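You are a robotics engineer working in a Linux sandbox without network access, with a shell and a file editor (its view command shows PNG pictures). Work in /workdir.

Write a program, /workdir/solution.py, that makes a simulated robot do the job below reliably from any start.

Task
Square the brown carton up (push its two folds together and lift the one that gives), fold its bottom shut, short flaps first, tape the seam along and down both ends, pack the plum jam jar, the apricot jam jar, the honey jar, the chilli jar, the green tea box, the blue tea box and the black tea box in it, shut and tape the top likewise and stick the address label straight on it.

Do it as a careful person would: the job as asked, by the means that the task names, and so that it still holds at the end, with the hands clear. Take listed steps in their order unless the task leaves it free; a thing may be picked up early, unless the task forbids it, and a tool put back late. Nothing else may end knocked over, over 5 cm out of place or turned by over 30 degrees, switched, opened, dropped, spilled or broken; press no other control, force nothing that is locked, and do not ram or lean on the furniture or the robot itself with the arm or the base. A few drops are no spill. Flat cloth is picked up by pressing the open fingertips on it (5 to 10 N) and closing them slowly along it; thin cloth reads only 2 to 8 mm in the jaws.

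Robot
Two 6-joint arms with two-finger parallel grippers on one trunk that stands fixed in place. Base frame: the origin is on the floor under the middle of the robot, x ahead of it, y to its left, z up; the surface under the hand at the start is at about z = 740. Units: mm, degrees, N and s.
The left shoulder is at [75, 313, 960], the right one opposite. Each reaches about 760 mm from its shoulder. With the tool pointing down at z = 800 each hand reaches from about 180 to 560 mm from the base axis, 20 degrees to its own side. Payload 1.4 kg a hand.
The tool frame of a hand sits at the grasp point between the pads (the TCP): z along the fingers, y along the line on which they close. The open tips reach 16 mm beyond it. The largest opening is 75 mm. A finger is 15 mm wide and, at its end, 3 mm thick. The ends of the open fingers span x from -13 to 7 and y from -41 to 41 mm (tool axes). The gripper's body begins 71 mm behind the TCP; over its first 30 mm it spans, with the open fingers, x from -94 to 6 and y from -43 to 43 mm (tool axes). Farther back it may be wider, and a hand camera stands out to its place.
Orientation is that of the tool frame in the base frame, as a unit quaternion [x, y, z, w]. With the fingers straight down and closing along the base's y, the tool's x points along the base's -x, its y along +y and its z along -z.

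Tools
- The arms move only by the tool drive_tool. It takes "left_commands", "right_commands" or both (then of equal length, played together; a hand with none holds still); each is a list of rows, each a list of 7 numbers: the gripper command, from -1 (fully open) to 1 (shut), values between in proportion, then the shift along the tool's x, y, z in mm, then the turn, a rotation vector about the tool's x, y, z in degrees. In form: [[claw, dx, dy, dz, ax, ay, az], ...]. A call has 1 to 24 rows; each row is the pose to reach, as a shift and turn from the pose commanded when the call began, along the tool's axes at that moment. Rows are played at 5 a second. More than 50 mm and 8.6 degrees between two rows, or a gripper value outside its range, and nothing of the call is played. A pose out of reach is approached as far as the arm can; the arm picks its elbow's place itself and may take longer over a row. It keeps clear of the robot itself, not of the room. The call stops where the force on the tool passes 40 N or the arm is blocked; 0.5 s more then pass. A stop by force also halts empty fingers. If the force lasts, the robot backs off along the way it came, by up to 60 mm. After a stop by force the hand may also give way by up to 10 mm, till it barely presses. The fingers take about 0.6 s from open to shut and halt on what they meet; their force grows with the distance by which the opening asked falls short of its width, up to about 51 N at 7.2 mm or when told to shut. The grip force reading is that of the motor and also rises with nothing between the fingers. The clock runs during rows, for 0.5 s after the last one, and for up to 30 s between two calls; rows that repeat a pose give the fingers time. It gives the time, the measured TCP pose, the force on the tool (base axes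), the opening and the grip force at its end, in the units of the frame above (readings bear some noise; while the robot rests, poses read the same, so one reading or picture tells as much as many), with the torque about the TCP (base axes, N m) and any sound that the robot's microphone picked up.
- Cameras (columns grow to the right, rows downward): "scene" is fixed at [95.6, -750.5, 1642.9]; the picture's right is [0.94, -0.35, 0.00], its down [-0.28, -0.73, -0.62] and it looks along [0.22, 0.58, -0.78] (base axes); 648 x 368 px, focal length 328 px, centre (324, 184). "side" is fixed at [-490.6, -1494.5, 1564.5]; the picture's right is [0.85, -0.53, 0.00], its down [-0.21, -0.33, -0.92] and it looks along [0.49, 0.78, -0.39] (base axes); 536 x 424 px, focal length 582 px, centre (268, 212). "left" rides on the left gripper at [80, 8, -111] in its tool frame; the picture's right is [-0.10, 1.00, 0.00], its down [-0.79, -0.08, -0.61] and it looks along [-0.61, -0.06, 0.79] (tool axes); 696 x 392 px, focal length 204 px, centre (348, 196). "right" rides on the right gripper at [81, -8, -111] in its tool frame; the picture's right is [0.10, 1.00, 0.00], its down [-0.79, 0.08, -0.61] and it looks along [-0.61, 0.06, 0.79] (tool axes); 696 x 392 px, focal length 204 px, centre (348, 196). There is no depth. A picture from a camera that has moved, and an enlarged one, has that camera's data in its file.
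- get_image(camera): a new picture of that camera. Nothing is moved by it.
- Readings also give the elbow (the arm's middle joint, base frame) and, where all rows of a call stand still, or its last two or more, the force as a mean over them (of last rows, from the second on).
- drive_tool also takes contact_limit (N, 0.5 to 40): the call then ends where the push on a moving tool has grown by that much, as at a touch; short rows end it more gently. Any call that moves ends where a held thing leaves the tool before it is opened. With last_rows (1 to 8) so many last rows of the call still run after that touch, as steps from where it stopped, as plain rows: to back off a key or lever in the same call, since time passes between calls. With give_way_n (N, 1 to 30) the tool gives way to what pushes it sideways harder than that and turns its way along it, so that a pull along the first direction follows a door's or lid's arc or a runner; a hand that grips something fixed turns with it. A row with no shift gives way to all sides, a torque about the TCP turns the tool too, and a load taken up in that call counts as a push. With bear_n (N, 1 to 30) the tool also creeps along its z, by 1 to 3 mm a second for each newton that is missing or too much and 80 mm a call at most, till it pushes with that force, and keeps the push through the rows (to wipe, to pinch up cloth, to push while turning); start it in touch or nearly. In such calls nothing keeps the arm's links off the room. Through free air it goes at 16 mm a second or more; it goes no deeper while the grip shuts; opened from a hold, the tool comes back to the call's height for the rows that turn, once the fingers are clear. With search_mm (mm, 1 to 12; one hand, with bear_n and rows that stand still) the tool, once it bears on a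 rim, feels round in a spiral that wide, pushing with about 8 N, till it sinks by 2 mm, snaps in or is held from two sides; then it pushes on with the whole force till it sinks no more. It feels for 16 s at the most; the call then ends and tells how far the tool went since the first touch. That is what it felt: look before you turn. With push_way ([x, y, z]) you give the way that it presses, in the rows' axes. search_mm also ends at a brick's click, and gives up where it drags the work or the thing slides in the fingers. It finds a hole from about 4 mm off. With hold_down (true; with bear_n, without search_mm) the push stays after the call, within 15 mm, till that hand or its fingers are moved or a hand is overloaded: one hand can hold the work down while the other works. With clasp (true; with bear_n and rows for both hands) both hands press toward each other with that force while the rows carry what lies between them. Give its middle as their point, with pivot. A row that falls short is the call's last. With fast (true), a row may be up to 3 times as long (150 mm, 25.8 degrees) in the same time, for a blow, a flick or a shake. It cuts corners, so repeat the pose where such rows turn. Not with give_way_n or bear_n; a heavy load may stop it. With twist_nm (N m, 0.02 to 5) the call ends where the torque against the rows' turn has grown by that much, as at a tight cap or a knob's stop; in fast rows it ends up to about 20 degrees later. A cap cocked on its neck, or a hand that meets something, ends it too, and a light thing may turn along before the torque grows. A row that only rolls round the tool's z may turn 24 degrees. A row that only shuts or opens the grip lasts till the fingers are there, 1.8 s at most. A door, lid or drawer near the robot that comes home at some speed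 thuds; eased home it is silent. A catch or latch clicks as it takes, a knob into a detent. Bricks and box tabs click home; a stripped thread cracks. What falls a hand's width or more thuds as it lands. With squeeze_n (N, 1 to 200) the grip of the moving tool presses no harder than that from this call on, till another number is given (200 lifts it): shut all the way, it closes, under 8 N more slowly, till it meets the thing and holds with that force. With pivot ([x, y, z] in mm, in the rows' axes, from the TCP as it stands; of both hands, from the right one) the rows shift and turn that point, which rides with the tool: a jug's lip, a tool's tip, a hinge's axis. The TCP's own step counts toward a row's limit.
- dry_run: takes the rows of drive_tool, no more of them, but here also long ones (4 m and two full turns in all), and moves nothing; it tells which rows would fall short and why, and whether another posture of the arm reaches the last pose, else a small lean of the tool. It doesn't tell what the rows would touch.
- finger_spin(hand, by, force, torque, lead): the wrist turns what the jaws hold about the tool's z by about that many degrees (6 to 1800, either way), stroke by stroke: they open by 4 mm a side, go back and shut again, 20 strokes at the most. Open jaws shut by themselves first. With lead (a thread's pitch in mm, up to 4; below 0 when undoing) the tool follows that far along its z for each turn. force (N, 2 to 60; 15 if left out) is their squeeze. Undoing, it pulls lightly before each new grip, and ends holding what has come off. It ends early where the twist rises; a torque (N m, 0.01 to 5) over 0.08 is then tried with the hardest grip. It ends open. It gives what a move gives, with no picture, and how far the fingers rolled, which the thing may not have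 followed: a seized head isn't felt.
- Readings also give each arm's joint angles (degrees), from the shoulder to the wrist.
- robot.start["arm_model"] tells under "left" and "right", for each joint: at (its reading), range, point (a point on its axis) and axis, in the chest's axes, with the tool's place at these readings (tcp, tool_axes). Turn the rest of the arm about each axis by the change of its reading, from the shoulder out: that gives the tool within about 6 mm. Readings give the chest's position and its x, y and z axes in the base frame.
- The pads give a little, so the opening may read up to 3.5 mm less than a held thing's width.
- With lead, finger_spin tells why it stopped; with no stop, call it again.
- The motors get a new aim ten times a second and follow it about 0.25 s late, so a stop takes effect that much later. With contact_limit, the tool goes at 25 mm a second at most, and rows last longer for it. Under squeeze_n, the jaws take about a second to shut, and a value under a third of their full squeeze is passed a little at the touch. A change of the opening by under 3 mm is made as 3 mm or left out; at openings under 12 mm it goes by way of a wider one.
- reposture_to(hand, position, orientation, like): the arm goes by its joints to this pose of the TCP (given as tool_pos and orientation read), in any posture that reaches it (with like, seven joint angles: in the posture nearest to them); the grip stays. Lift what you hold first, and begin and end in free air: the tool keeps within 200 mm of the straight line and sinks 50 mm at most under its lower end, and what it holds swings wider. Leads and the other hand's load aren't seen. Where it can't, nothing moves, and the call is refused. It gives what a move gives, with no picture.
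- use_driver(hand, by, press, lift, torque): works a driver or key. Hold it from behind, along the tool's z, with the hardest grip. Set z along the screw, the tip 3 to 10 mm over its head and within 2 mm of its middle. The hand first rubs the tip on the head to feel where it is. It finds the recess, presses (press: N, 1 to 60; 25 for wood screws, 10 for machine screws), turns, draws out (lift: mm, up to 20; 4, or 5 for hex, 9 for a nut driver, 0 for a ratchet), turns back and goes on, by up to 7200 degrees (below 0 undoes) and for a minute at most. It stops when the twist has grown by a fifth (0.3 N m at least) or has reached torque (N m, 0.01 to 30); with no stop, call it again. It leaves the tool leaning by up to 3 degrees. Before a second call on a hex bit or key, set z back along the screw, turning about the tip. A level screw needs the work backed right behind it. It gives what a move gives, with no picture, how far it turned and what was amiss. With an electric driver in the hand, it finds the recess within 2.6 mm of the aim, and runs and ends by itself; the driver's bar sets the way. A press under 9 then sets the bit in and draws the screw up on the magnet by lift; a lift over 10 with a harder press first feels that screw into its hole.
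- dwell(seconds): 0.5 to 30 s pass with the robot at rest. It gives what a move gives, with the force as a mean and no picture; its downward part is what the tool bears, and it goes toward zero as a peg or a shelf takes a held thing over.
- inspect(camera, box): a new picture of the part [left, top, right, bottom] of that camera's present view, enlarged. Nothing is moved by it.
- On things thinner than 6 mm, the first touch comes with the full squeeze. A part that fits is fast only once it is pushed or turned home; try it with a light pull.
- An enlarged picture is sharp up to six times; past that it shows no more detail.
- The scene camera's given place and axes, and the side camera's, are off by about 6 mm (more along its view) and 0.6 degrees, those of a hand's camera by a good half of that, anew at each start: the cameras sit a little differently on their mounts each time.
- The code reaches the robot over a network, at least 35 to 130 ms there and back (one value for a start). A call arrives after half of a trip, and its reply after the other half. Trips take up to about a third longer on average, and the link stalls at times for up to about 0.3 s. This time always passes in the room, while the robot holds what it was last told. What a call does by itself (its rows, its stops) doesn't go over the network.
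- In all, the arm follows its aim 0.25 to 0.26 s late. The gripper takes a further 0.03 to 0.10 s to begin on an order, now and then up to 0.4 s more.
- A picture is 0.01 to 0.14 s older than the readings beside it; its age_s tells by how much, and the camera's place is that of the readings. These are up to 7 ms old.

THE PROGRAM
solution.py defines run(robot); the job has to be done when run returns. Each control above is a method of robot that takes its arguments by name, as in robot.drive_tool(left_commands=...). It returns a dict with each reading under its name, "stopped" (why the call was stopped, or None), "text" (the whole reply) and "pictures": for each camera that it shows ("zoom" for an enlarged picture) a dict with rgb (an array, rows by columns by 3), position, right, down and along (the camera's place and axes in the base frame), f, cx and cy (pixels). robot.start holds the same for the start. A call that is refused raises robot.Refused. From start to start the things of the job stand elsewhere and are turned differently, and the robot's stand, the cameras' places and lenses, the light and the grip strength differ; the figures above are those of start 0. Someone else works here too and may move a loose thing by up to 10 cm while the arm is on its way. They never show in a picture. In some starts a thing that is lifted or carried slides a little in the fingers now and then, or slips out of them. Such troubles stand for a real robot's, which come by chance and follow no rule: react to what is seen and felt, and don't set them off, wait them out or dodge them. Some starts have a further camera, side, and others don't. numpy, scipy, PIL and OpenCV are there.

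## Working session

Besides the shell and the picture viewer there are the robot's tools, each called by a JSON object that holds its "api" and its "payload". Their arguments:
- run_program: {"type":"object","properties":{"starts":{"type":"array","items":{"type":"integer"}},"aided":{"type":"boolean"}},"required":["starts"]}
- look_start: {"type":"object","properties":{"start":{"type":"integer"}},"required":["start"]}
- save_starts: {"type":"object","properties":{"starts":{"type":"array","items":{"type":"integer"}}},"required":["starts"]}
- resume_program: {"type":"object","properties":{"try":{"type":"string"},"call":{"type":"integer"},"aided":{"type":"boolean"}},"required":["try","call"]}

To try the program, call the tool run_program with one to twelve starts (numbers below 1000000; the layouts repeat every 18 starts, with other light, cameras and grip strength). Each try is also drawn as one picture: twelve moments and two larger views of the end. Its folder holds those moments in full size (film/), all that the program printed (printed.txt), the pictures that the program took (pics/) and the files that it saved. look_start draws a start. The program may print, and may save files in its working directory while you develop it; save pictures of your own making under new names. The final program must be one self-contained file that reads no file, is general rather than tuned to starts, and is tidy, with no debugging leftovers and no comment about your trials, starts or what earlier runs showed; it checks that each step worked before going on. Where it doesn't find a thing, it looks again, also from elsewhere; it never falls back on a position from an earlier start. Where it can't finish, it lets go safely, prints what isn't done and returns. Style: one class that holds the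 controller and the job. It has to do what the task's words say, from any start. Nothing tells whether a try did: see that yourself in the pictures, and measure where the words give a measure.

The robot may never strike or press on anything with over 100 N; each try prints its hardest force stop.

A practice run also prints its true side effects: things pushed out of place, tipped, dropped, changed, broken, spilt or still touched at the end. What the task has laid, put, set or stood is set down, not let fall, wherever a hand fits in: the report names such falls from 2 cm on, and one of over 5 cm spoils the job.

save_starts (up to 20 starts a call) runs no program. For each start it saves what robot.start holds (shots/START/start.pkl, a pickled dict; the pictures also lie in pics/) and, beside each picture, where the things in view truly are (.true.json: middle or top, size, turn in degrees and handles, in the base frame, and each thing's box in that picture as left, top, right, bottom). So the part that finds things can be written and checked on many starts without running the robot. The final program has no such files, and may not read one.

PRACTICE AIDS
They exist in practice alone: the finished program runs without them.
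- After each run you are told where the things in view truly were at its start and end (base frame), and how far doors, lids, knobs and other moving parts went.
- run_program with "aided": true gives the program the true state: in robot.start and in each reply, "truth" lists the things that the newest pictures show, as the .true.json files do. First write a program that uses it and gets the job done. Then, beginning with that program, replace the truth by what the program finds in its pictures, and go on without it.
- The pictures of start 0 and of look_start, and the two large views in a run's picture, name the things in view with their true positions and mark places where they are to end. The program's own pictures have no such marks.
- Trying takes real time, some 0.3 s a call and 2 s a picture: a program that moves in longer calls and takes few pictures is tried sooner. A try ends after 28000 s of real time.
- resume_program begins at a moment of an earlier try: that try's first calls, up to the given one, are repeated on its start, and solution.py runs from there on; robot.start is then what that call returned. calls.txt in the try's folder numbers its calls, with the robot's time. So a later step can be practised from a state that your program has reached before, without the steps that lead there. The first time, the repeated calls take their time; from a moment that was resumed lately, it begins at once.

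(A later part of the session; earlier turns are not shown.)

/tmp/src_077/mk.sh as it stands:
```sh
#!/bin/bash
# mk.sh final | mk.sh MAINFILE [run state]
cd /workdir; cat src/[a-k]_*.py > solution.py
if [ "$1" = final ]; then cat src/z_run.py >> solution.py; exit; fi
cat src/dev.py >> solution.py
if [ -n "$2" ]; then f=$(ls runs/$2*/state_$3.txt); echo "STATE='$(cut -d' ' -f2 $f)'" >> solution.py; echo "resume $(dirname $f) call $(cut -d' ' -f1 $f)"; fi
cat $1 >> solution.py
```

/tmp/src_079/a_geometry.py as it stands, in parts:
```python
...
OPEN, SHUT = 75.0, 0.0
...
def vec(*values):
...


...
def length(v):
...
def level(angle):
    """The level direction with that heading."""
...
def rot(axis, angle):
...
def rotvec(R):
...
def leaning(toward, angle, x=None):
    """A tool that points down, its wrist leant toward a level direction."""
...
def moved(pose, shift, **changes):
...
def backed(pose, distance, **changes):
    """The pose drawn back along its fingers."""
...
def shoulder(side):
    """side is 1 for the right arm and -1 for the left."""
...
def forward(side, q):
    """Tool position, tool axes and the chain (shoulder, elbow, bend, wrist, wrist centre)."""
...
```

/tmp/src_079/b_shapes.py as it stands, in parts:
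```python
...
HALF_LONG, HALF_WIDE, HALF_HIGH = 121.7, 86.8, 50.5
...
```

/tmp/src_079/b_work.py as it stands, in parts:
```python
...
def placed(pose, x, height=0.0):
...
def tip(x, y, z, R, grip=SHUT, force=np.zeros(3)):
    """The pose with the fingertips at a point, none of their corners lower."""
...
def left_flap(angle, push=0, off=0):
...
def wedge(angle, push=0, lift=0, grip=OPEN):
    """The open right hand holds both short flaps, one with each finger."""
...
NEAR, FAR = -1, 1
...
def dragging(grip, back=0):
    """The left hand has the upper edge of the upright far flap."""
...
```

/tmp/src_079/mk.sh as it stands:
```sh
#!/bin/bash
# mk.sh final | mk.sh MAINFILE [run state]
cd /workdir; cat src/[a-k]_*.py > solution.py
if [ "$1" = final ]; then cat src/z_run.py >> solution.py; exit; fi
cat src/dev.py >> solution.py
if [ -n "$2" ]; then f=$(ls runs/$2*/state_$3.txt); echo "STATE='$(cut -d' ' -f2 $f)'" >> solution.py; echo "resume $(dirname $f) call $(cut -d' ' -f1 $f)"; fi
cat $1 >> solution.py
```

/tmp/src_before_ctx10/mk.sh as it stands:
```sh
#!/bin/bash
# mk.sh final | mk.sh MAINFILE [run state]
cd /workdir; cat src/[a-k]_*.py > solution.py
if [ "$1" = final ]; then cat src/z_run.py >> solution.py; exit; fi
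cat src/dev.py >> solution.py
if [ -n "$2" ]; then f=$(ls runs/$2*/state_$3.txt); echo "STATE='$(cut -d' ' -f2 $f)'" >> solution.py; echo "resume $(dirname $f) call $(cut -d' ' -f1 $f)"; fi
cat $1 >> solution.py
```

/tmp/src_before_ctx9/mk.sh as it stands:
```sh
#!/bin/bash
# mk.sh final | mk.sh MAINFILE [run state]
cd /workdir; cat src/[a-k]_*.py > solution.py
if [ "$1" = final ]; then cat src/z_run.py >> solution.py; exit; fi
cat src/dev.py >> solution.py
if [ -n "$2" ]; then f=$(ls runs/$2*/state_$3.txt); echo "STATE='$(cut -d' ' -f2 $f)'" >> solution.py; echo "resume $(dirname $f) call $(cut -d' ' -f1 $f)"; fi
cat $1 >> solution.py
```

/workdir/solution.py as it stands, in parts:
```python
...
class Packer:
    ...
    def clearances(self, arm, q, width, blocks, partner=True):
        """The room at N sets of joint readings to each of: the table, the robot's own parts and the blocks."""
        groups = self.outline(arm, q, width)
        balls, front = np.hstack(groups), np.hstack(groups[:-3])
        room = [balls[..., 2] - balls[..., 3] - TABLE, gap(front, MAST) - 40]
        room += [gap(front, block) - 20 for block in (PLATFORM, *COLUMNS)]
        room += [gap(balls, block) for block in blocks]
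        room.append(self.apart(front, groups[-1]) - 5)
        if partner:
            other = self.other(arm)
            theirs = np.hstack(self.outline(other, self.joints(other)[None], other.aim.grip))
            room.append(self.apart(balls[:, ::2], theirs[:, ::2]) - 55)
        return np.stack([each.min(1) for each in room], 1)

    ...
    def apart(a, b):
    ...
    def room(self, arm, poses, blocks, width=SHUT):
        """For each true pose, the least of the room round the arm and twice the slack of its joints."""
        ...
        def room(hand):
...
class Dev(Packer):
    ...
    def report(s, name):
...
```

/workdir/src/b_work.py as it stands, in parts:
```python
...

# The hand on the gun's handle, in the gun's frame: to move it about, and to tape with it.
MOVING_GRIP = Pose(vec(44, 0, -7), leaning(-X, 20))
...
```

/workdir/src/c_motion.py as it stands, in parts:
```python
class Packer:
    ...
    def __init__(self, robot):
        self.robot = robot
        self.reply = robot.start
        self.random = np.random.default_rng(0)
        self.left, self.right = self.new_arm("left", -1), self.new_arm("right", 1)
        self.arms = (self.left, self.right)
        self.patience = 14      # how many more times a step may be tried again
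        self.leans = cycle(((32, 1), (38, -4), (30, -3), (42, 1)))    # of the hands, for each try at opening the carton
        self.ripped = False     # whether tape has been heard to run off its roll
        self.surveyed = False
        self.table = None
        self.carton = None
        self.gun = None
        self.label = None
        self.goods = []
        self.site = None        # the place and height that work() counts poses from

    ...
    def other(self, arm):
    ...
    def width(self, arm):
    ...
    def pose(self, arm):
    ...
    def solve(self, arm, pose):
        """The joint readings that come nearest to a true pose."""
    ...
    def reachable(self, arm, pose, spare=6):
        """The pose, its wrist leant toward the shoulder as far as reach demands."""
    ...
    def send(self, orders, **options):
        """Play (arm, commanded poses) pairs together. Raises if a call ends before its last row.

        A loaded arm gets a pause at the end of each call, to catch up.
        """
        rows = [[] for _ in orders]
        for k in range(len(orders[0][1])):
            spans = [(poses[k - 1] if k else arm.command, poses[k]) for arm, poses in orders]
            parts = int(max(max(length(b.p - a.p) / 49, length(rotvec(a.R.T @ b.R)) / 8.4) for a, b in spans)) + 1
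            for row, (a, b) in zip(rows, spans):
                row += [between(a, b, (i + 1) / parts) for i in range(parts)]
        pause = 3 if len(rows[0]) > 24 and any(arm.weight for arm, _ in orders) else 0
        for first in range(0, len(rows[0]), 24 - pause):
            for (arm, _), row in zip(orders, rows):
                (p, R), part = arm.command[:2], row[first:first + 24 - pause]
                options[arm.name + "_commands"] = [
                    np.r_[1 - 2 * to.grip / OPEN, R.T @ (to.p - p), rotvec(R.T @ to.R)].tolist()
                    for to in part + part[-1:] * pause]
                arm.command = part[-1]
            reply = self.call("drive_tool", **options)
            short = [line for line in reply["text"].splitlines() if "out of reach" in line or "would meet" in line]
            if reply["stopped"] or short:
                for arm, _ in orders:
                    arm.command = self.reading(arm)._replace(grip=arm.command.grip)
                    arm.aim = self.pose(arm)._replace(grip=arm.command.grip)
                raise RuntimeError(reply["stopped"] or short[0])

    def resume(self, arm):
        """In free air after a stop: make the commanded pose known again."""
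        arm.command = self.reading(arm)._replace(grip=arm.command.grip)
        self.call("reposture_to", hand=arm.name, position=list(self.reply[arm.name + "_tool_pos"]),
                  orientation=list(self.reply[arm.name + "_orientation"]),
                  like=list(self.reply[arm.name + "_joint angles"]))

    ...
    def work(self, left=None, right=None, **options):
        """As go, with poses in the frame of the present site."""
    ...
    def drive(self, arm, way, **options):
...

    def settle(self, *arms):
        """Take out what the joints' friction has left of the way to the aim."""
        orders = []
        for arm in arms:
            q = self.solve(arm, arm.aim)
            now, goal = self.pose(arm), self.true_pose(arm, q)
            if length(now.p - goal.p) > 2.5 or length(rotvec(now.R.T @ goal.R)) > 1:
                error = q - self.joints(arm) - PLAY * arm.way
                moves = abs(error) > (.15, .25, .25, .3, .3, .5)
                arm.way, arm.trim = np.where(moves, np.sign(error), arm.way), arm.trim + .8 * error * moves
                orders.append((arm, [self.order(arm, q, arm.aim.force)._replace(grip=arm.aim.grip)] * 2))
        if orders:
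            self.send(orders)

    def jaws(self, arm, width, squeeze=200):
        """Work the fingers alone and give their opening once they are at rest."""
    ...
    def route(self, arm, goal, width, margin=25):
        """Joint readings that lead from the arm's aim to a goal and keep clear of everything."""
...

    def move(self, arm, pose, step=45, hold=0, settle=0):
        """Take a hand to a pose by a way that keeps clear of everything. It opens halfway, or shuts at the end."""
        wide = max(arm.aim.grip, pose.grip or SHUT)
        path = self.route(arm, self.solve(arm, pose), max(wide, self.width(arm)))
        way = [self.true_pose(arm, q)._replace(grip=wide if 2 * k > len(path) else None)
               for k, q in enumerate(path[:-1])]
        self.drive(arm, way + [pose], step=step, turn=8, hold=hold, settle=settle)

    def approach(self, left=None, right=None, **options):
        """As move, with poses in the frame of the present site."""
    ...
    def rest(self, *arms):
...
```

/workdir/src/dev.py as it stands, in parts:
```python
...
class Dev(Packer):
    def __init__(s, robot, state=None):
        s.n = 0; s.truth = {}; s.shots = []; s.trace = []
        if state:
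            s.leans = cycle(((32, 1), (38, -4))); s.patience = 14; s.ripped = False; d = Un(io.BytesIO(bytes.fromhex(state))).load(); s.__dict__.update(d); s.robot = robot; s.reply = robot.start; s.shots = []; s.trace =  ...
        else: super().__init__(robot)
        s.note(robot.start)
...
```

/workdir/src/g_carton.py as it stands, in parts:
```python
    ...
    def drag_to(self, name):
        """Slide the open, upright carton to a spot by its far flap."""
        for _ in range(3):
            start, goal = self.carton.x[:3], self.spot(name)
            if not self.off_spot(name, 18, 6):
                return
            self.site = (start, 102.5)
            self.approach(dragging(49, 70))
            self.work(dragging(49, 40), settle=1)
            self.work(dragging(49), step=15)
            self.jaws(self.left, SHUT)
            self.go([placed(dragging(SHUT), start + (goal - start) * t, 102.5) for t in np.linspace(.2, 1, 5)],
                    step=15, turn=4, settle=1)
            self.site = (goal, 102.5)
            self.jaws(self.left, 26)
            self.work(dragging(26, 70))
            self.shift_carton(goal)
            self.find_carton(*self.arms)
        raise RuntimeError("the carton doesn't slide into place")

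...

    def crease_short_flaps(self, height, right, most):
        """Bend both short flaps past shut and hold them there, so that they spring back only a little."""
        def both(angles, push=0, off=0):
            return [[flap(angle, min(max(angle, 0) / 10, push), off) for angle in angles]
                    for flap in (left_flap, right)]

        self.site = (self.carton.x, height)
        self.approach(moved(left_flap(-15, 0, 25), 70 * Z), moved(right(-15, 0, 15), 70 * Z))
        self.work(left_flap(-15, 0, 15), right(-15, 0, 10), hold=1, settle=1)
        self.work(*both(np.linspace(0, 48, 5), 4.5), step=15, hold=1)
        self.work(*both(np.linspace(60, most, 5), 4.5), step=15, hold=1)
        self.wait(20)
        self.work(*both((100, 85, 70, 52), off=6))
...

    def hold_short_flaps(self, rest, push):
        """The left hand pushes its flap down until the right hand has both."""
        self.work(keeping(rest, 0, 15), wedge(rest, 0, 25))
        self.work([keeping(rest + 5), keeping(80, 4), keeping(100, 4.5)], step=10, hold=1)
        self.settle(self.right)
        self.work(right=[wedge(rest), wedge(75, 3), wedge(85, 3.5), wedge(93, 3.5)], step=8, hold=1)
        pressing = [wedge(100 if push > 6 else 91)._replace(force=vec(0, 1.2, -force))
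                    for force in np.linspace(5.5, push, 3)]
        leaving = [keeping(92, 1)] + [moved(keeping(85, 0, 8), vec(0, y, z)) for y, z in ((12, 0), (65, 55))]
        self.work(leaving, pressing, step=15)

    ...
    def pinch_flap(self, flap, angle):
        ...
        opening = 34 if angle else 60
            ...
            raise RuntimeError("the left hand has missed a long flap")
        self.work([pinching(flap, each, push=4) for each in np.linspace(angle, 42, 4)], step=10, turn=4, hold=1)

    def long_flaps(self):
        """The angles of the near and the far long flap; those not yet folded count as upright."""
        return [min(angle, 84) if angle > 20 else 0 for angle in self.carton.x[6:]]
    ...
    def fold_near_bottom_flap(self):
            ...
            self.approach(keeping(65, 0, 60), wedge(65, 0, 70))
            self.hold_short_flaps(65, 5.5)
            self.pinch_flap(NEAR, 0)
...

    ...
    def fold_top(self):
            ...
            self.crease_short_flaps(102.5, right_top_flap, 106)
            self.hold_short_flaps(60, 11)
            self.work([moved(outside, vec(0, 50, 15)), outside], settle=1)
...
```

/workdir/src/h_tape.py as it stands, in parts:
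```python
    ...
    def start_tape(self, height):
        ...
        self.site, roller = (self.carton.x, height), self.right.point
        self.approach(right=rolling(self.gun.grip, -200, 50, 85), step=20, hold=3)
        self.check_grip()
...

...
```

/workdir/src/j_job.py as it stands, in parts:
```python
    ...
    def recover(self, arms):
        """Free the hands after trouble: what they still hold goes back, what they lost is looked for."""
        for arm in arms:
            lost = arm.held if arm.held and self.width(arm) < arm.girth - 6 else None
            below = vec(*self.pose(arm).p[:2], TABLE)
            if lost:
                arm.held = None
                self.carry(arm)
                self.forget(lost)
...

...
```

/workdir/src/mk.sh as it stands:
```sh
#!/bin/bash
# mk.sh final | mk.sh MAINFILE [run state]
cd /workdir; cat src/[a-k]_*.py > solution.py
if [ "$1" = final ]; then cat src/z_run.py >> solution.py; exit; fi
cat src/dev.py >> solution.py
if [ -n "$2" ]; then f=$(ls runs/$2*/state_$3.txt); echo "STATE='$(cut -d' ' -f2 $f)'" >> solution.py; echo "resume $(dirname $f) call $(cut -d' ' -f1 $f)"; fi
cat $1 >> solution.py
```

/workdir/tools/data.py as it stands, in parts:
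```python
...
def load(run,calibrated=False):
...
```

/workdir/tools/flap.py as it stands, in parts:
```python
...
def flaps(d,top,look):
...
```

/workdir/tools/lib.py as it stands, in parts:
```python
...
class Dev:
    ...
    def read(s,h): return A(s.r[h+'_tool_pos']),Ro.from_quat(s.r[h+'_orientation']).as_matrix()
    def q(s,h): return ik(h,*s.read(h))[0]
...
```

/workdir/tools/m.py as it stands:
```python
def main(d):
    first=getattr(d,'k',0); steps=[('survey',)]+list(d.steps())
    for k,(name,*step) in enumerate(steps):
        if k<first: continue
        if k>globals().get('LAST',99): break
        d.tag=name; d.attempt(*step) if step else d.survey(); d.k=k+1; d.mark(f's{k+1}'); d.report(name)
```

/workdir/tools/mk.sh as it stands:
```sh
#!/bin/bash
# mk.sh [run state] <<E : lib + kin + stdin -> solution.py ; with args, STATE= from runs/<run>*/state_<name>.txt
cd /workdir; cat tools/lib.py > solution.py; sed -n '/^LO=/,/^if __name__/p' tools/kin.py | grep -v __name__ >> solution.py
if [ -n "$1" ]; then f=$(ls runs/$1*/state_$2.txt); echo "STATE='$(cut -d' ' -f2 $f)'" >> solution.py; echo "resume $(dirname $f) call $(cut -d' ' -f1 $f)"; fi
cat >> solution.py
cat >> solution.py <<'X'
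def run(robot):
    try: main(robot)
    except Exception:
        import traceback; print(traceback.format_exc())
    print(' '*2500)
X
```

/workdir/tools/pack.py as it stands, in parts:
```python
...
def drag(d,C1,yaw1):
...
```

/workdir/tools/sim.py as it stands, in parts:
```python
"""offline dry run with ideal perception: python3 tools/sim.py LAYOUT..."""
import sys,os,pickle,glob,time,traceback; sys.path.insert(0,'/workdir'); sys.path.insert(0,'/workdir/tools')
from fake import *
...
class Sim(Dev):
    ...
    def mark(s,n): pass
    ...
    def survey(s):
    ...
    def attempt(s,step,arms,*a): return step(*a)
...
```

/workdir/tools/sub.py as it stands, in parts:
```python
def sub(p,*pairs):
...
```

```bash
cd /workdir; cat > tools/wedge.py <<'E'
import sys,pickle,glob,numpy as np
exec(open('/workdir/src/a_geometry.py').read())
for run in sys.argv[1:]:
  for f in sorted(glob.glob(f'/workdir/runs/{run}*/shots.pkl')):
    T=pickle.load(open(f,'rb'))['trace']; last={}; o=f.split('/')[3][-2:]
    for k,e in enumerate(T):
        for n,t in e['truth'].items():
            if n.endswith('flap'): last[n[13:].split()[0][0]+n[13:].split()[1][0]]=t['now']
        if 'hold_short_flaps' in e['where'].split('/')[-1] and len(e['moved'])==2 and e['arms']['right']['aim'][3][2]<-1:
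            a=e['arms']['right']; x,h=e['site']; R=rot(Z,x[2]); s='b' if h>150 else 't'
            err=(a['p']+16*a['R'][:,2]-a['aim'][0]-16*a['aim'][1][:,2])@R
            o+=f"  | {s} err {err.round().astype(int)} l{last['l'+s]:.0f} r{last['r'+s]:.0f}"
    print(o)
E
python tools/wedge.py 077 082; sed -n 108,124p src/f_goods.py
```

```text
66
67  | b err [-4 -5 -6] l89 r96
68  | b err [-5 -6 -8] l74 r97  | t err [-11  -4 -13] l108 r100
69  | b err [-5 -5 -9] l95 r98  | t err [ -5  -2 -10] l107 r98
70  | b err [-6 -5 -5] l94 r95  | t err [ -6  -3 -10] l106 r98
71  | b err [-6 -6 -6] l78 r96  | t err [-14   0 -15] l109 r102
72  | b err [-4 -6 -6] l89 r95  | t err [ -7  -5 -11] l107 r94
73  | b err [-4 -5 -9] l77 r96  | t err [ -7  -2 -13] l107 r98
74  | b err [-5 -5 -4] l90 r94  | t err [ -6  -3 -10] l107 r99
75  | b err [-5 -5 -8] l88 r97  | t err [ -7  -3 -10] l107 r96
76  | b err [-6 -6 -7] l91 r96  | t err [ -9  -1 -13] l108 r98
77  | b err [-3 -4 -7] l87 r98  | t err [ -5 -11  -9] l108 r83
80  | b err [-6 -7 -8] l72 r96  | b err [-5 -4 -7] l88 r96
83  | b err [-6 -7 -9] l84 r96  | t err [-15  -1 -17] l109 r104
89  | b err [-6 -5 -9] l76 r98  | t err [ -7  -1 -12] l108 r98
90  | b err [-4 -5 -9] l93 r97  | t err [ -7  -4 -11] l108 r98
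91  | b err [-4 -6 -7] l74 r96  | t err [ -5  -5 -10] l107 r91
92  | b err [-5 -5 -9] l82 r99  | t err [ -7  -4 -10] l108 r95
93  | b err [-5 -6 -9] l93 r98  | t err [-5  0 -9] l105 r106
94  | b err [-6 -6 -8] l81 r97  | t err [ -8  -2 -12] l108 r102
95  | b err [-4 -4 -9] l80 r98  | t err [-11  -5 -13] l108 r100
96  | b err [-7 -6 -6] l74 r95
97  | b err [-5 -4 -8] l98 r98  | t err [-6 -1 -8] l106 r99
99  | b err [-7 -7 -9] l88 r98  | t err [ -6  -3 -11] l107 r96
        pose = placed(hand, good.x, good.floor)
        self.drive(arm, self.reachable(arm, moved(pose, 30 * Z)), step=20, settle=1)
        balls = np.c_[(corners(good_block(good), -14) - pose.p) @ pose.R, np.full(8, 16)]
        self.take(arm, good, pose, good.size[abs(hand.R[:, 1]).argmax()], 20, lambda: self.carry(arm, balls))

    def check_good(self, good, views):
        """Measure a good anew. If the pictures don't show it so, it is looked for from several sides."""
        guess = good_shape(good), good.x, (8, 8, .01 if good.size is JAR[0] else 10)
        try:
            self.locate(good, good.look, [guess], views, (20, 0, 5), [self.left], 1)
        except RuntimeError:
            self.forget(good)
            self.find_goods(self.views_of(vec(*good.x[:2], TABLE + 30), [self.left], 3))
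            found = self.goods[-1]
            if found.look != good.look or found.size is not good.size or length(found.x[:2] - good.x[:2]) > 22:
                raise RuntimeError("a good is not as it was")
            turn = 0 if good.size is JAR[0] else wrap(found.x[2] - good.x[2], 360 if good.look == "gold" else 180)
```

```bash
cd /workdir; cp -r src /tmp/src_082; cat tools/sub.py; cat > /tmp/e1.py <<'E'
import sys; sys.path.insert(0,'/workdir/tools')
from sub import *
sub('c_motion', '''        A loaded arm gets a pause at the end of each call, to catch up.
''', '''        A loaded arm gets a pause at the end of each call, to catch up. On the way it is also lifted a little then,
        so that its joints' friction bears some of the load.
''')
sub('c_motion', '''                (p, R), part = arm.command[:2], row[first:first + 24 - pause]
                options[arm.name + "_commands"] = [
                    np.r_[1 - 2 * to.grip / OPEN, R.T @ (to.p - p), rotvec(R.T @ to.R)].tolist()
                    for to in part + part[-1:] * pause]
''', '''                (p, R), part = arm.command[:2], row[first:first + 24 - pause]
                lift = 22 * Z * (part[-1] is not row[-1])
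                part += [moved(part[-1], lift * share) for share in (1, 1, 0)[:pause]]
                options[arm.name + "_commands"] = [
                    np.r_[1 - 2 * to.grip / OPEN, R.T @ (to.p - p), rotvec(R.T @ to.R)].tolist() for to in part]
''')
sub('c_motion', '''            if reply["stopped"] or short:
                for arm, _ in orders:
''', '''            if reply["stopped"] or short:
                if len(orders) == 1:
                    self.resume(self.other(orders[0][0]))
                for arm, _ in orders:
''')
sub('c_motion', '''        """In free air after a stop: make the commanded pose known again."""''',
 '''        """Make the commanded pose known again. A stop resets it for both arms."""''')
sub('c_motion', '''    def settle(self, *arms):
''', '''    def check_arrival(self, arms, lag, trouble):
        if any(length(self.pose(arm).p - arm.aim.p) > lag for arm in arms):
            raise RuntimeError(trouble)

    def settle(self, *arms):
''')
sub('c_motion', '''    def move(self, arm, pose, step=45, hold=0, settle=0):
        """Take a hand to a pose by a way that keeps clear of everything. It opens halfway, or shuts at the end."""
        wide = max(arm.aim.grip, pose.grip or SHUT)
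        path = self.route(arm, self.solve(arm, pose), max(wide, self.width(arm)))
''', '''    def move(self, arm, pose, step=45, hold=0, settle=0, above=0):
        """Take a hand to a pose by a way that keeps clear of everything. It opens halfway, or shuts at the end."""
        wide, last = max(arm.aim.grip, pose.grip or SHUT), [moved(pose, above * Z), pose] if above else [pose]
        path = self.route(arm, self.solve(arm, last[0]), max(wide, self.width(arm)))
''')
sub('c_motion', "way + [pose], step=step", "way + last, step=step")
sub('c_motion', '''        self.surveyed = False
''', '''        self.caught = False     # whether the short flaps didn't give when they were last pushed
        self.surveyed = False
''')
sub('h_tape', "-200, 50, 85), step=20, hold=3)", "-200, 50, 85), step=20, hold=3, above=20)")
sub('j_job', '''        """Free the hands after trouble: what they still hold goes back, what they lost is looked for."""
''', '''        """Free the hands after trouble: what they still hold goes back, what they lost is looked for.

        A hand that isn't given goes on with what it was doing.
        """
        if len(arms) == 1:
            self.drive(self.other(arms[0]), self.other(arms[0]).aim, hold=1)
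''')
sub('g_carton', '''            self.site = (goal, 102.5)
            self.jaws(self.left, 26)
            self.work(dragging(26, 70))
''', '''            reached = self.pose(self.left)._replace(grip=26)
            self.drive(self.left, reached, hold=3)
            self.drive(self.left, [moved(reached, 19 * level(goal[2])), reached], step=6)
            self.drive(self.left, backed(reached, 70))
''')
sub('g_carton', '''        """Slide the open, upright carton to a spot by its far flap."""''',
 '''        """Slide the open, upright carton to a spot by its far flap, and leave that leaning out a little."""''')
sub('g_carton', '''    def crease_short_flaps(self, height, right, most):
''', '''    def spread_long_flaps(self):
        """Bend both outward, since one that leans in stops the short flaps."""
        for flap in (NEAR, FAR):
            self.approach(spreading(flap, -25, 60), settle=1)
            self.work([spreading(flap, out) for out in (-25, 1, -25)], step=10)
            self.work(spreading(flap, -25, 60))

    def crease_short_flaps(self, height, right, most):
''')
sub('g_carton', '''        self.approach(moved(left_flap(-15, 0, 25), 70 * Z), moved(right(-15, 0, 15), 70 * Z))
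        self.work(left_flap(-15, 0, 15), right(-15, 0, 10), hold=1, settle=1)
        self.work(*both(np.linspace(0, 48, 5), 4.5), step=15, hold=1)
''', '''        if self.caught:
            self.spread_long_flaps()
            self.rest(self.left)
        self.move(self.right, self.reachable(self.right, placed(moved(right(-15, 0, 15), 70 * Z), *self.site), 8))
        self.approach(moved(left_flap(-15, 0, 25), 70 * Z))
        self.work(left_flap(-15, 0, 15), right(-15, 0, 10), hold=1, settle=1)
        self.caught = True
        self.work(*both(np.linspace(0, 48, 5), 4.5), step=15, hold=1)
        self.check_arrival(self.arms, 40, "the short flaps don't give")
        self.caught = False
''')
sub('g_carton', '''step=10, turn=4, hold=1)

    def long_flaps''', '''step=10, turn=4, hold=1)
        self.check_arrival([self.left], 22, "a long flap doesn't give")

    def long_flaps''')
sub('g_carton', '''    def hold_short_flaps(self, rest, push):
        """The left hand pushes its flap down until the right hand has both."""
''', '''    def hold_short_flaps(self, rest, last, push, drag):
        """The left hand pushes its flap down until the right hand has both. That one is held back by some drag."""
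''')
sub('g_carton', '''        self.work(right=[wedge(rest), wedge(75, 3), wedge(85, 3.5), wedge(93, 3.5)], step=8, hold=1)
        pressing = [wedge(100 if push > 6 else 91)._replace(force=vec(0, 1.2, -force))
                    for force in np.linspace(5.5, push, 3)]
''', '''        self.work(right=[wedge(rest), wedge(75, 3), wedge(85, 3.5), moved(wedge(93), drag * Y, force=-3.5 * Z)],
                  step=8, hold=1)
        pressing = [moved(wedge(last), drag * Y, force=vec(0, 1.2, -force)) for force in np.linspace(5.5, push, 3)]
''')
sub('g_carton', "self.hold_short_flaps(65, 5.5)", "self.hold_short_flaps(65, 91, 5.5, 4)")
sub('g_carton', "self.hold_short_flaps(60, 11)", "self.hold_short_flaps(60, 100, 11, 0)")
sub('b_work', '''# The hand on the gun's handle''', '''def spreading(flap, out, lift=0):
    """The shut left fingers inside a long flap."""
    return tip(flap * (HALF_WIDE + out), 30, 68 + lift, leaning(Y, 25))


# The hand on the gun's handle''')
sub('dev', "s.patience = 14;", "s.patience = 14; s.caught = False;")
E
python /tmp/e1.py; grep -n "aim.p)" src/f_goods.py; python - <<'E'
import pickle,glob,numpy as np
o=[]
for f in sorted(glob.glob('/workdir/runs/08[2]*/shots.pkl')+glob.glob('/workdir/runs/077*/shots.pkl')):
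    T=pickle.load(open(f,'rb'))['trace']
    o+=[int(np.linalg.norm(e['arms']['left']['p']-e['arms']['left']['aim'][0])) for e in T if e['where'].split('/')[-1].startswith('pinch_flap') and e['arms']['left']['aim'][3][2]<-1]
print(sorted(o))
E
```

```text
def sub(p,*pairs):
    p='/workdir/src/'+p.removesuffix('.py')+'.py' if '/' not in p else p; s=open(p).read()
    for a,b in zip(pairs[::2],pairs[1::2]):
        assert s.count(a)==1,(p,a,s.count(a)); s=s.replace(a,b)
    open(p,'w').write(s)
def between(p,a,b,new):
    p='/workdir/src/'+p.removesuffix('.py')+'.py' if '/' not in p else p; s=open(p).read(); assert s.count(a)==1,(a,s.count(a)); i=s.index(a); j=s.index(b,i) if b else len(s)
    open(p,'w').write(s[:i]+new+s[j:])
[1, 1, 1, 1, 1, 1, 2, 2, 2, 2, 2, 2, 3, 3, 3, 3, 4, 4, 4, 4, 4, 5, 5, 5, 5, 6, 6, 6, 7, 7, 7, 7, 8, 8, 8, 8, 8, 9, 9, 9, 9, 12, 20, 23, 27, 30, 30, 32, 33, 34]
```

```bash
cd /workdir; cat > tools/t83.py <<'E'
def main(d):
    kind = int(d.robot.start['left_tool_pos'][0] * 10) % 4; print('!! KIND', kind)
    plain = d.send
    def send(orders, **o):
        if d.sabotage and d.right.weight and orders[0][0] is d.right and len(orders[0][1]) > 15 and d.left.aim.force.any():
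            d.sabotage = False; o['contact_limit'] = .5
        return plain(orders, **o)
    d.sabotage = False; Dev.send = lambda s, orders, **o: send(orders, **o)
    steps=[('survey',)]+list(d.steps())
    for k,(name,*step) in enumerate(steps):
        if kind == 1 and k in (3, 7): d.caught = True
        if kind == 2 and k == 7: d.sabotage = True
        d.tag=name; d.attempt(*step) if step else d.survey(); d.k=k+1; d.mark(f's{k+1}'); d.report(name)
E
cat tools/s.sh; grep -n "def main\|steps\|attempt\|caught" tools/sim.py | head; src/mk.sh tools/m.py; sed -i 's/self.caught = False     #/self.caught = True     #/; s/^        self.caught = False$/        self.caught = True/' solution.py; time tools/s.sh 0 3 8 2>&1 | tail -30 | cut -c1-200
```

```text
#!/bin/bash
cd /workdir; timeout 570 python3 tools/sim.py "$@" | sed 's/crease_short_flaps:[0-9]* r miss [34]mm[^;]*; //g; s/fold_bottom:[0-9]* l miss 3mm 5deg[^;]*//' | grep -v ': $' | grep -v "${H:-zzz}"
48:    def attempt(s,step,arms,*a): return step(*a)
52:        fr=[f for f in traceback.extract_stack() if f.filename.endswith('solution.py') and f.name not in('go','work','drive','move','approach','attempt','roll','rest','photos','views_of','<lambda>')]
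89:    for k,(name,step,_,*args) in enumerate([('survey',d.survey,0)]+list(d.steps())):
   aside blue tea box [619. 256.  93.] -> [500. 260.  60.]
 7 shutting and taping the top t=1176 cpu=3: fold_top:1826 l links 50; fold_top:1827 l links 51; shut_far_flap:1754 l cam 62; tape:1964 l links 51
   gun [ 540. -420.  -80.] -> [ 356. -427.    8.]
  [457|0] label in hand 0 support 1.00
  label 0 1.0 carton [420. -50.   2.] {'name': 'address label', 'centre': [339.0, -590.0, 815.0], 'size': [76.0, 114.0, 0.0], 'yaw': -91.0, 'tilt': 0, 'foot_top_z': [814.0, 816.0]}
 total 1331 calls 478
layout 3 {'near': np.float64(270.0), 'middle': np.float64(-40.0)} C [463.1 -19.4  21. ] G [ 399. -276.  -10.] L [ 502. -470.    8.]
   gun [ 399. -276.  -10.] -> [ 340. -320.  -90.]
   aside apricot jam jar [ 368.  267. -163.] -> [340. 320.  80.]
   aside honey jar [ 648.   29. -112.] -> [340. 500. 280.]
 3 shutting and taping the bottom t=584 cpu=5: spread_long_flaps:1697 l miss 7mm 12deg q=[ 37  44  24  83  73 -39]; spread_long_flaps:1698 l miss 6mm 10deg q=[ 34  51  24  82  72 -42]; spread_long_fla
   aside black tea box [600. 419. -43.] -> [500. 380. 260.]
   aside green tea box [702. 288. 160.] -> [500. 280. 100.]
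 7 shutting and taping the top t=1186 cpu=3: fold_top:1826 l links 50; fold_top:1827 l links 51; shut_far_flap:1754 l cam 62; tape:1964 l links 51
   gun [ 340. -320.  -90.] -> [ 399. -276.  -10.]
  [449|0] label in hand 0 support 1.00
  label 0 1.0 carton [420. -50.   2.] {'name': 'address label', 'centre': [502.0, -470.0, 815.0], 'size': [76.0, 114.0, 0.0], 'yaw': -82.0, 'tilt': 0, 'foot_top_z': [814.0, 816.0]}
 total 1334 calls 469
layout 8 {'near': np.float64(310.0), 'middle': np.float64(-100.0)} C [477.  -77.9  11. ] G [ 444. -401.    4.] L [ 558. -545.  -34.]
   gun [ 444. -401.    4.] -> [ 420. -500.   40.]
   aside apricot jam jar [406. 225.  -8.] -> [400. 460. 280.]
 3 shutting and taping the bottom t=564 cpu=5: spread_long_flaps:1697 l miss 8mm 14deg q=[ 33  45  24  78  72 -41]; spread_long_flaps:1698 l miss 7mm 12deg q=[ 33  46  24  78  72 -41]; spread_long_fla
   aside chilli jar [735. 208.  67.] -> [480. 240.  20.]
   aside green tea box [530. 402. -26.] -> [500. 380. 260.]
   aside black tea box [ 633.  184. -123.] -> [500. 240. 240.]
 7 shutting and taping the top t=1197 cpu=5: fold_top:1826 l links 50; fold_top:1827 l links 51; shut_far_flap:1754 l cam 62; take_gun:1866 r miss 34mm 63deg q=[ 128  -41  104   86  176 -116]; tape:19
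   gun [ 420. -500.   40.] -> [ 444. -401.    4.]
  [454|0] label in hand 0 support 1.00
  label 0 1.0 carton [425. -50.   2.] {'name': 'address label', 'centre': [558.0, -545.0, 815.0], 'size': [76.0, 114.0, 0.0], 'yaw': -124.0, 'tilt': 0, 'foot_top_z': [814.0, 816.0], 'box': [0, 234, 14
 total 1345 calls 474
real	1m14.692s
user	1m14.265s
sys	0m0.614s
```

```bash
cd /workdir; sed -n 140,175p src/a_geometry.py; sed -n 44,75p tools/sim.py | cut -c1-220; cat src/d_views.py | sed -n 20,76p
```

```text
    """Tool position, tool axes and the chain (shoulder, elbow, bend, wrist, wrist centre)."""
    upper, fore, pitch = np.moveaxis(np.cumsum(q[..., 1:4], -1), -1, 0)
    out = level(side * q[..., 0])

    def along(angle):
        return out * sin(angle)[..., None] + Z * cos(angle)[..., None]

    top = shoulder(side) + 20 * out
    elbow = top + 264 * along(upper)
    bend = elbow + 60 * along(fore - 90) + 40 * along(fore)
    wrist = bend + 205 * along(fore)
    centre = wrist + 73.9 * along(pitch)
    angles = np.stack([side * q[..., 0], pitch, side * (q[..., 4] - 90)], -1)
    R = Rotation.from_euler("ZYX", angles, degrees=True).as_matrix() @ rot(Z, side * q[..., 5])
    return centre + R @ WRIST_TO_TCP, R, (top, elbow, bend, wrist, centre)


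def inverse(side, p, R):
    centre = p - R @ WRIST_TO_TCP - shoulder(side)
    swing = heading(centre)
    L = rot(Z, -swing) @ R
    pitch = np.degrees(np.arctan2(L[..., 0, 2], L[..., 2, 2])) % 360
    out = length(centre[..., :2]) - 20 - 73.9 * sin(pitch)
    up = centre[..., 2] - 73.9 * cos(pitch)
    fore = np.hypot(60, 245)
    knee = np.degrees(np.arccos(np.clip((out ** 2 + up ** 2 - 264 ** 2 - fore ** 2) / (528 * fore), -1, 1)))
    q2 = np.degrees(np.arctan2(out, up) - np.arctan2(fore * sin(knee), 264 + fore * cos(knee)))
    q3 = knee + np.degrees(np.arctan2(60, 245))
    q5 = 90 - side * np.degrees(np.arcsin(np.clip(L[..., 1, 2], -1, 1)))
    q6 = side * np.degrees(np.arctan2(L[..., 1, 0], L[..., 1, 1]))
    return np.stack([side * swing, q2, q3, pitch - q2 - q3, q5, q6], -1)


def slack(q):
    """Degrees left to the nearest joint limit."""
    return np.minimum(q - LOW, HIGH - q).min(-1)
        if not views: s.views_of(np.vstack(guesses[0][0](thing.x)).mean(0),arms,3-len(arms))
        return 0
    def check_grip(s): pass
    ripped=property(lambda s:True,lambda s,v:None)
    def attempt(s,step,arms,*a): return step(*a)
    def on_feeder(s): s.fed=not getattr(s,'fed',False); return s.fed
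    def check_good(s,*a): pass
    def go(s,left=None,right=None,**k):
        fr=[f for f in traceback.extract_stack() if f.filename.endswith('solution.py') and f.name not in('go','work','drive','move','approach','attempt','roll','rest','photos','views_of','<lambda>')]
        where=f'{fr[-1].name}:{fr[-1].lineno}' if fr else '?'
        old={a.name:a.aim for a in s.arms}; super().go(left,right,**k)
        if not s.surveyed: return
        ways={a.name:([w] if isinstance(w,Pose) else list(w)) for a,w in zip(s.arms,(left,right)) if w is not None}
        n=len(next(iter(ways.values()))); Q={}; C={}
        for a in s.arms:
            W=[old[a.name]]+ways.get(a.name,[a.aim]*n); W=[w._replace(grip=a.aim.grip) if w.grip is None else w for w in W]
            P=[between(x,y,t) for x,y in zip(W,W[1:]) for t in((.5,1) if n>4 else(.25,.5,.75,1))]
            q=vec(*[s.solve(a,p) for p in P]); Q[a.name]=np.hstack(s.outline(a,q,a.aim.grip))
            C[a.name]=np.hstack(s.outline(a,vec(*[inverse(a.side,*Packer.order(a,qq,p.force)[:2]) for qq,p in zip(q,P)]),a.aim.grip))
            if a.name not in ways: continue
            got=s.true_pose(a,q); miss=length(got.p-vec(*[p.p for p in P])).max(); rm=max(length(rotvec(r@p.R.T)) for r,p in zip(got.R,P))
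            if miss>2 or rm>4: kk=np.argmin(slack(q)); s.flag(where,a,f'miss {miss:.0f}mm {rm:.0f}deg q={q[kk].round().astype(int)}',miss+rm)
            balls=Q[a.name]; front=np.hstack(s.outline(a,q,a.aim.grip)[:-3])
            c=min(gap(front,PLATFORM).min()-18,gap(front,MAST).min()-30)
            if c<0: s.flag(where,a,f'body {c:.0f}',-c)
            cm=[Packer.order(a,qq,p.force) for qq,p in zip(q,P)]; cam=vec(*[np.r_[c.p+c.R@hand_balls(a.side,0)[-1][-1,:3],0] for c in cm]); c=gap(cam,PLATFORM).min()
            if c<62: s.flag(where,a,f'cam {c:.0f}',-c)
            items=[(f'env{j}',b) for j,b in enumerate(s.surroundings())]+[(g.name,good_block(g)) for g in s.goods if g is not a.held and not g.packed]+[('gun',b) for b in gun_blocks(s.gun.x) if a.held is not s.gun]+[('fe
            for name,b in items:
                c=gap(balls,b).min()
                if c<2 and not (name=='feeder' and fr[-1].name=='take_label') and not (fr[-1].name=='put' and name==getattr(s,'was',None)): s.flag(where,a,f'{name} {c:.0f}',-c,name)
        c=s.apart(Q['left'],Q['right']).min()
        if not len(keep):
            raise RuntimeError(f"the {arm.name} hand finds no place to look from")
        here = self.solve(arm, arm.aim)
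        chosen = [keep[length(q[keep] - here).argmin()]]
        place = q * (1, 1, 1, 1.5, 1.5, .8) if spread else eye
        while len(chosen) < count:
            chosen.append(keep[length(place[keep, None] - place[chosen]).min(1).argmax()])
        tour = chosen[:1]
        for _ in chosen[1:]:
            tour.append(min(set(chosen) - set(tour), key=lambda k: abs(q[k] - q[tour[-1]]).max(), default=tour[0]))
        return [Pose(p[k], R[k]) for k in tour]

    def aim_camera(self, view):
        """Set a view's place and axes from its joint readings and the arm's calibration."""
        arm = view.arm
        p, R = self.true_pose(arm, view.q)[:2]
        view.p = p + R @ (arm.camera.p + arm.errors[9:12])
        view.R = R @ Rotation.from_rotvec(arm.errors[12:], degrees=True).as_matrix() @ arm.camera.R
        return view

    def photo(self, arm):
        """A picture of a hand camera, with its place, its colours and what the robot hides in it."""
        picture = self.call("get_image", camera=arm.name)["pictures"][arm.name]
        R = camera_axes(picture) @ arm.camera.R.T
        q = inverse(arm.side, picture["position"] - R @ arm.camera.p, R) + PLAY * arm.way
        view = SimpleNamespace(arm=arm, q=q, rgb=picture["rgb"], f=picture["f"],
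                               middle=vec(picture["cx"], picture["cy"]))
        view.robot = [(each, self.joints(each), self.width(each)) for each in self.arms]
        return self.develop(self.aim_camera(view))

    def develop(self, view):
        parts = []
        for arm, q, width in view.robot:
            own = arm is view.arm
            groups = self.outline(arm, (view.q if own else q + SAG * gravity(q))[None], width)
            for balls in groups[:4 if own else 5] + groups[-5:]:
                reach = balls[0, :, None, 3:] * .9 + (0 if own else 10)
                parts.append((balls[0, :, None, :3] + reach * CUBE @ view.R.T).reshape(-1, 3))
        view.hidden = cover(view, parts, 6)
        rgb = cv2.GaussianBlur(view.rgb.astype(np.float32), (0, 0), .7)
        table = project(view, vec(*product(range(330, 600, 10), range(-580, 480, 10), (TABLE,))))
        colours = sample(rgb, table[sample(view.hidden, table, 1.0) == 0])
        colours = colours[colours.max(1) < 250]
        if len(colours) > 300:
            colours = colours[colours[:, 2] >= np.percentile(colours[:, 2], 70)]
            view.arm.casts.append(np.median(colours / (colours[:, 2:] + 1), axis=0))
        colour = rgb / np.median(view.arm.casts or [np.ones(3)], axis=0)
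        view.colour = (colour / (np.percentile(colour[..., 2], 92) + 1)).astype(np.float32)
        return view

    def photos(self, arm, target, distance, count=1, **options):
        views = []
        for pose in self.viewpoints(arm, target, distance, count, **options):
            self.move(arm, pose._replace(grip=SHUT), hold=2)
            views.append(self.photo(arm))
        return views
```

```bash
cd /workdir; python - <<'E'
import pickle,glob,numpy as np
exec(open('/workdir/src/a_geometry.py').read())
o=[]
for f in sorted(glob.glob('/workdir/runs/082*/shots.pkl')):
    for e in pickle.load(open(f,'rb'))['trace']:
        for h in e['moved']:
            side=-1 if h=='left' else 1; q=e['arms'][h]['q']; c=forward(side,q)[2][-1]
            o.append((int(length((c-shoulder(side))[:2])),f[-12:-10],e['n'],e['where']))
o.sort(); print(o[:12])
E
cat > /tmp/e2.py <<'E'
import sys; sys.path.insert(0,'/workdir/tools')
from sub import *
sub('c_motion', '''        room.append(self.apart(front, groups[-1]) - 5)
''', '''        room.append(self.apart(front, groups[-1]) - 5)
        room.append(np.sum((groups[-4][:, -1:, :3] - shoulder(arm.side)) * level(arm.side * q[:, :1]), -1) - 30)
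''', '''        """The room at N sets of joint readings to each of: the table, the robot's own parts and the blocks."""
''', '''        """The room at N sets of joint readings to each of: the table, the robot's own parts and the blocks.

        The wrist also has to keep ahead of the shoulder's axis, where the arm would swing round.
        """
''')
sub('b_work', "tip(flap * (HALF_WIDE + out), 30, 68 + lift, leaning(Y, 25))", "tip(flap * (HALF_WIDE + out), 60, 68 + lift, leaning(Y, 38))")
sub('g_carton', "for out in (-25, 1, -25)", "for out in (-25, 0, -25)")
E
python /tmp/e2.py; src/mk.sh tools/m.py; sed -i 's/self.caught = False     #/self.caught = True     #/; s/^        self.caught = False$/        self.caught = True/' solution.py; (tools/s.sh 8 5 > /tmp/a.txt 2>&1 & tools/s.sh 3 12 > /tmp/b.txt 2>&1; wait); cat /tmp/a.txt /tmp/b.txt | grep -v "aside\|label\|gun \[" | cut -c1-330
```

```text
[(108, '90', 309, 'photos/move:971'), (111, '96', 275, 'photos/move:971'), (113, '94', 270, 'photos/move:971'), (113, '97', 258, 'photos/move:971'), (114, '83', 227, 'photos/move:971'), (114, '93', 299, 'photos/move:971'), (114, '94', 620, 'photos/move:971'), (121, '96', 433, 'photos/move:971'), (124, '99', 258, 'photos/move:971'), (126, '91', 289, 'photos/move:971'), (127, '93', 610, 'photos/move:971'), (135, '96', 573, 'pinch_flap/settle:874')]
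layout 8 {'near': np.float64(310.0), 'middle': np.float64(-100.0)} C [477.  -77.9  11. ] G [ 444. -401.    4.] L [ 558. -545.  -34.]
 3 shutting and taping the bottom t=565 cpu=5: hold_short_flaps:1732 l arms 8; hold_short_flaps:1736 l links 43; fold_near_bottom_flap:1792 l miss 3mm 4deg q=[ 40 -13 160 -45  78  58]
 7 shutting and taping the top t=1197 cpu=4: fold_top:1830 l links 50; fold_top:1831 l links 51; shut_far_flap:1758 l cam 62; tape:1968 l links 51
 total 1342 calls 473
layout 5 {'near': np.float64(270.0), 'middle': np.float64(0.0)} C [429.8  19.2   5. ] G [ 389. -274.    3.] L [ 466. -423.  -20.]
 3 shutting and taping the bottom t=594 cpu=5: hold_short_flaps:1732 l arms 8; hold_short_flaps:1736 l links 43; fold_near_bottom_flap:1792 l miss 3mm 5deg q=[ 40 -15 160 -42  78  58]
 7 shutting and taping the top t=1166 cpu=3: fold_top:1830 l links 50; fold_top:1831 l links 51; shut_far_flap:1758 l cam 62; tape:1968 l links 51
 total 1310 calls 458
layout 3 {'near': np.float64(270.0), 'middle': np.float64(-40.0)} C [463.1 -19.4  21. ] G [ 399. -276.  -10.] L [ 502. -470.    8.]
 3 shutting and taping the bottom t=584 cpu=5: hold_short_flaps:1732 l arms 8; hold_short_flaps:1736 l links 43; fold_near_bottom_flap:1792 l miss 3mm 5deg q=[ 40 -15 160 -42  78  58]
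 7 shutting and taping the top t=1187 cpu=3: fold_top:1830 l links 50; fold_top:1831 l links 51; shut_far_flap:1758 l cam 62; tape:1968 l links 51
 total 1335 calls 469
layout 12 {'near': np.float64(165.0), 'middle': np.float64(-100.0)} C [383.8 -68.8   5. ] G [ 319. -371.    3.] L [ 369. -512.  -20.]
 1 squaring the carton up t=263 cpu=3: take:1322 l body -1
 3 shutting and taping the bottom t=591 cpu=4: hold_short_flaps:1732 l arms 8; hold_short_flaps:1736 l links 43; fold_near_bottom_flap:1792 l miss 3mm 5deg q=[ 40 -15 160 -42  78  58]
 6 packing t=895 cpu=5: take:1315 l cam 53
 7 shutting and taping the top t=1141 cpu=3: fold_top:1830 l links 50; fold_top:1831 l links 51; shut_far_flap:1758 l cam 62; tape:1968 l links 51
 total 1287 calls 461
```

```bash
cd /workdir; sed -n '1732p;1736p' solution.py; sed -n 75,84p tools/sim.py | cut -c1-260; sed -i 's/hold_short_flaps(65, 91, 5.5, 4)/hold_short_flaps(65, 91, 5.5, 0)/' solution.py; tools/s.sh 5 | grep "bottom" | cut -c1-200
```

```text
        self.work(right=[wedge(rest), wedge(75, 3), wedge(85, 3.5), moved(wedge(93), drag * Y, force=-3.5 * Z)],
        self.work(leaving, pressing, step=15)
        c=s.apart(Q['left'],Q['right']).min()
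        if c<8: s.flag(where,s.left,f'arms {c:.0f}',-c)
        c=min(s.apart(C['left'],C['right'][:,-17:]).min(),s.apart(C['right'],C['left'][:,-17:]).min())
        if c<52: s.flag(where,s.left,f'links {c:.0f}',-c)
    def flag(s,where,a,text,val,kind=None):
        key=(where,a.name[0],kind or text.split()[0])
        if val>s.worst.get(key,(-99,))[0]: s.worst[key]=(val,text)
    def move_gun(s,x): print('   gun',s.gun.x,'->',x); super().move_gun(x)
    def set_aside(s,g): x=g.x; super().set_aside(g); print('   aside',g.name,x,'->',g.x)
solution.sample=lambda image,pixels,outside=0: np.zeros(4) if outside else np.array([[1,1,1],[1,1,.1],[1,1,.1],[1,1,1.]])
 3 shutting and taping the bottom t=594 cpu=5: hold_short_flaps:1736 l links 46; fold_near_bottom_flap:1792 l miss 3mm 5deg q=[ 40 -15 160 -42  78  58]
```

```bash
cd /workdir; src/mk.sh tools/t83.py; awk 'length>120' src/[a-k]_*.py; python -c "import ast;ast.parse(open('solution.py').read())"
```

```text
(no output)
```

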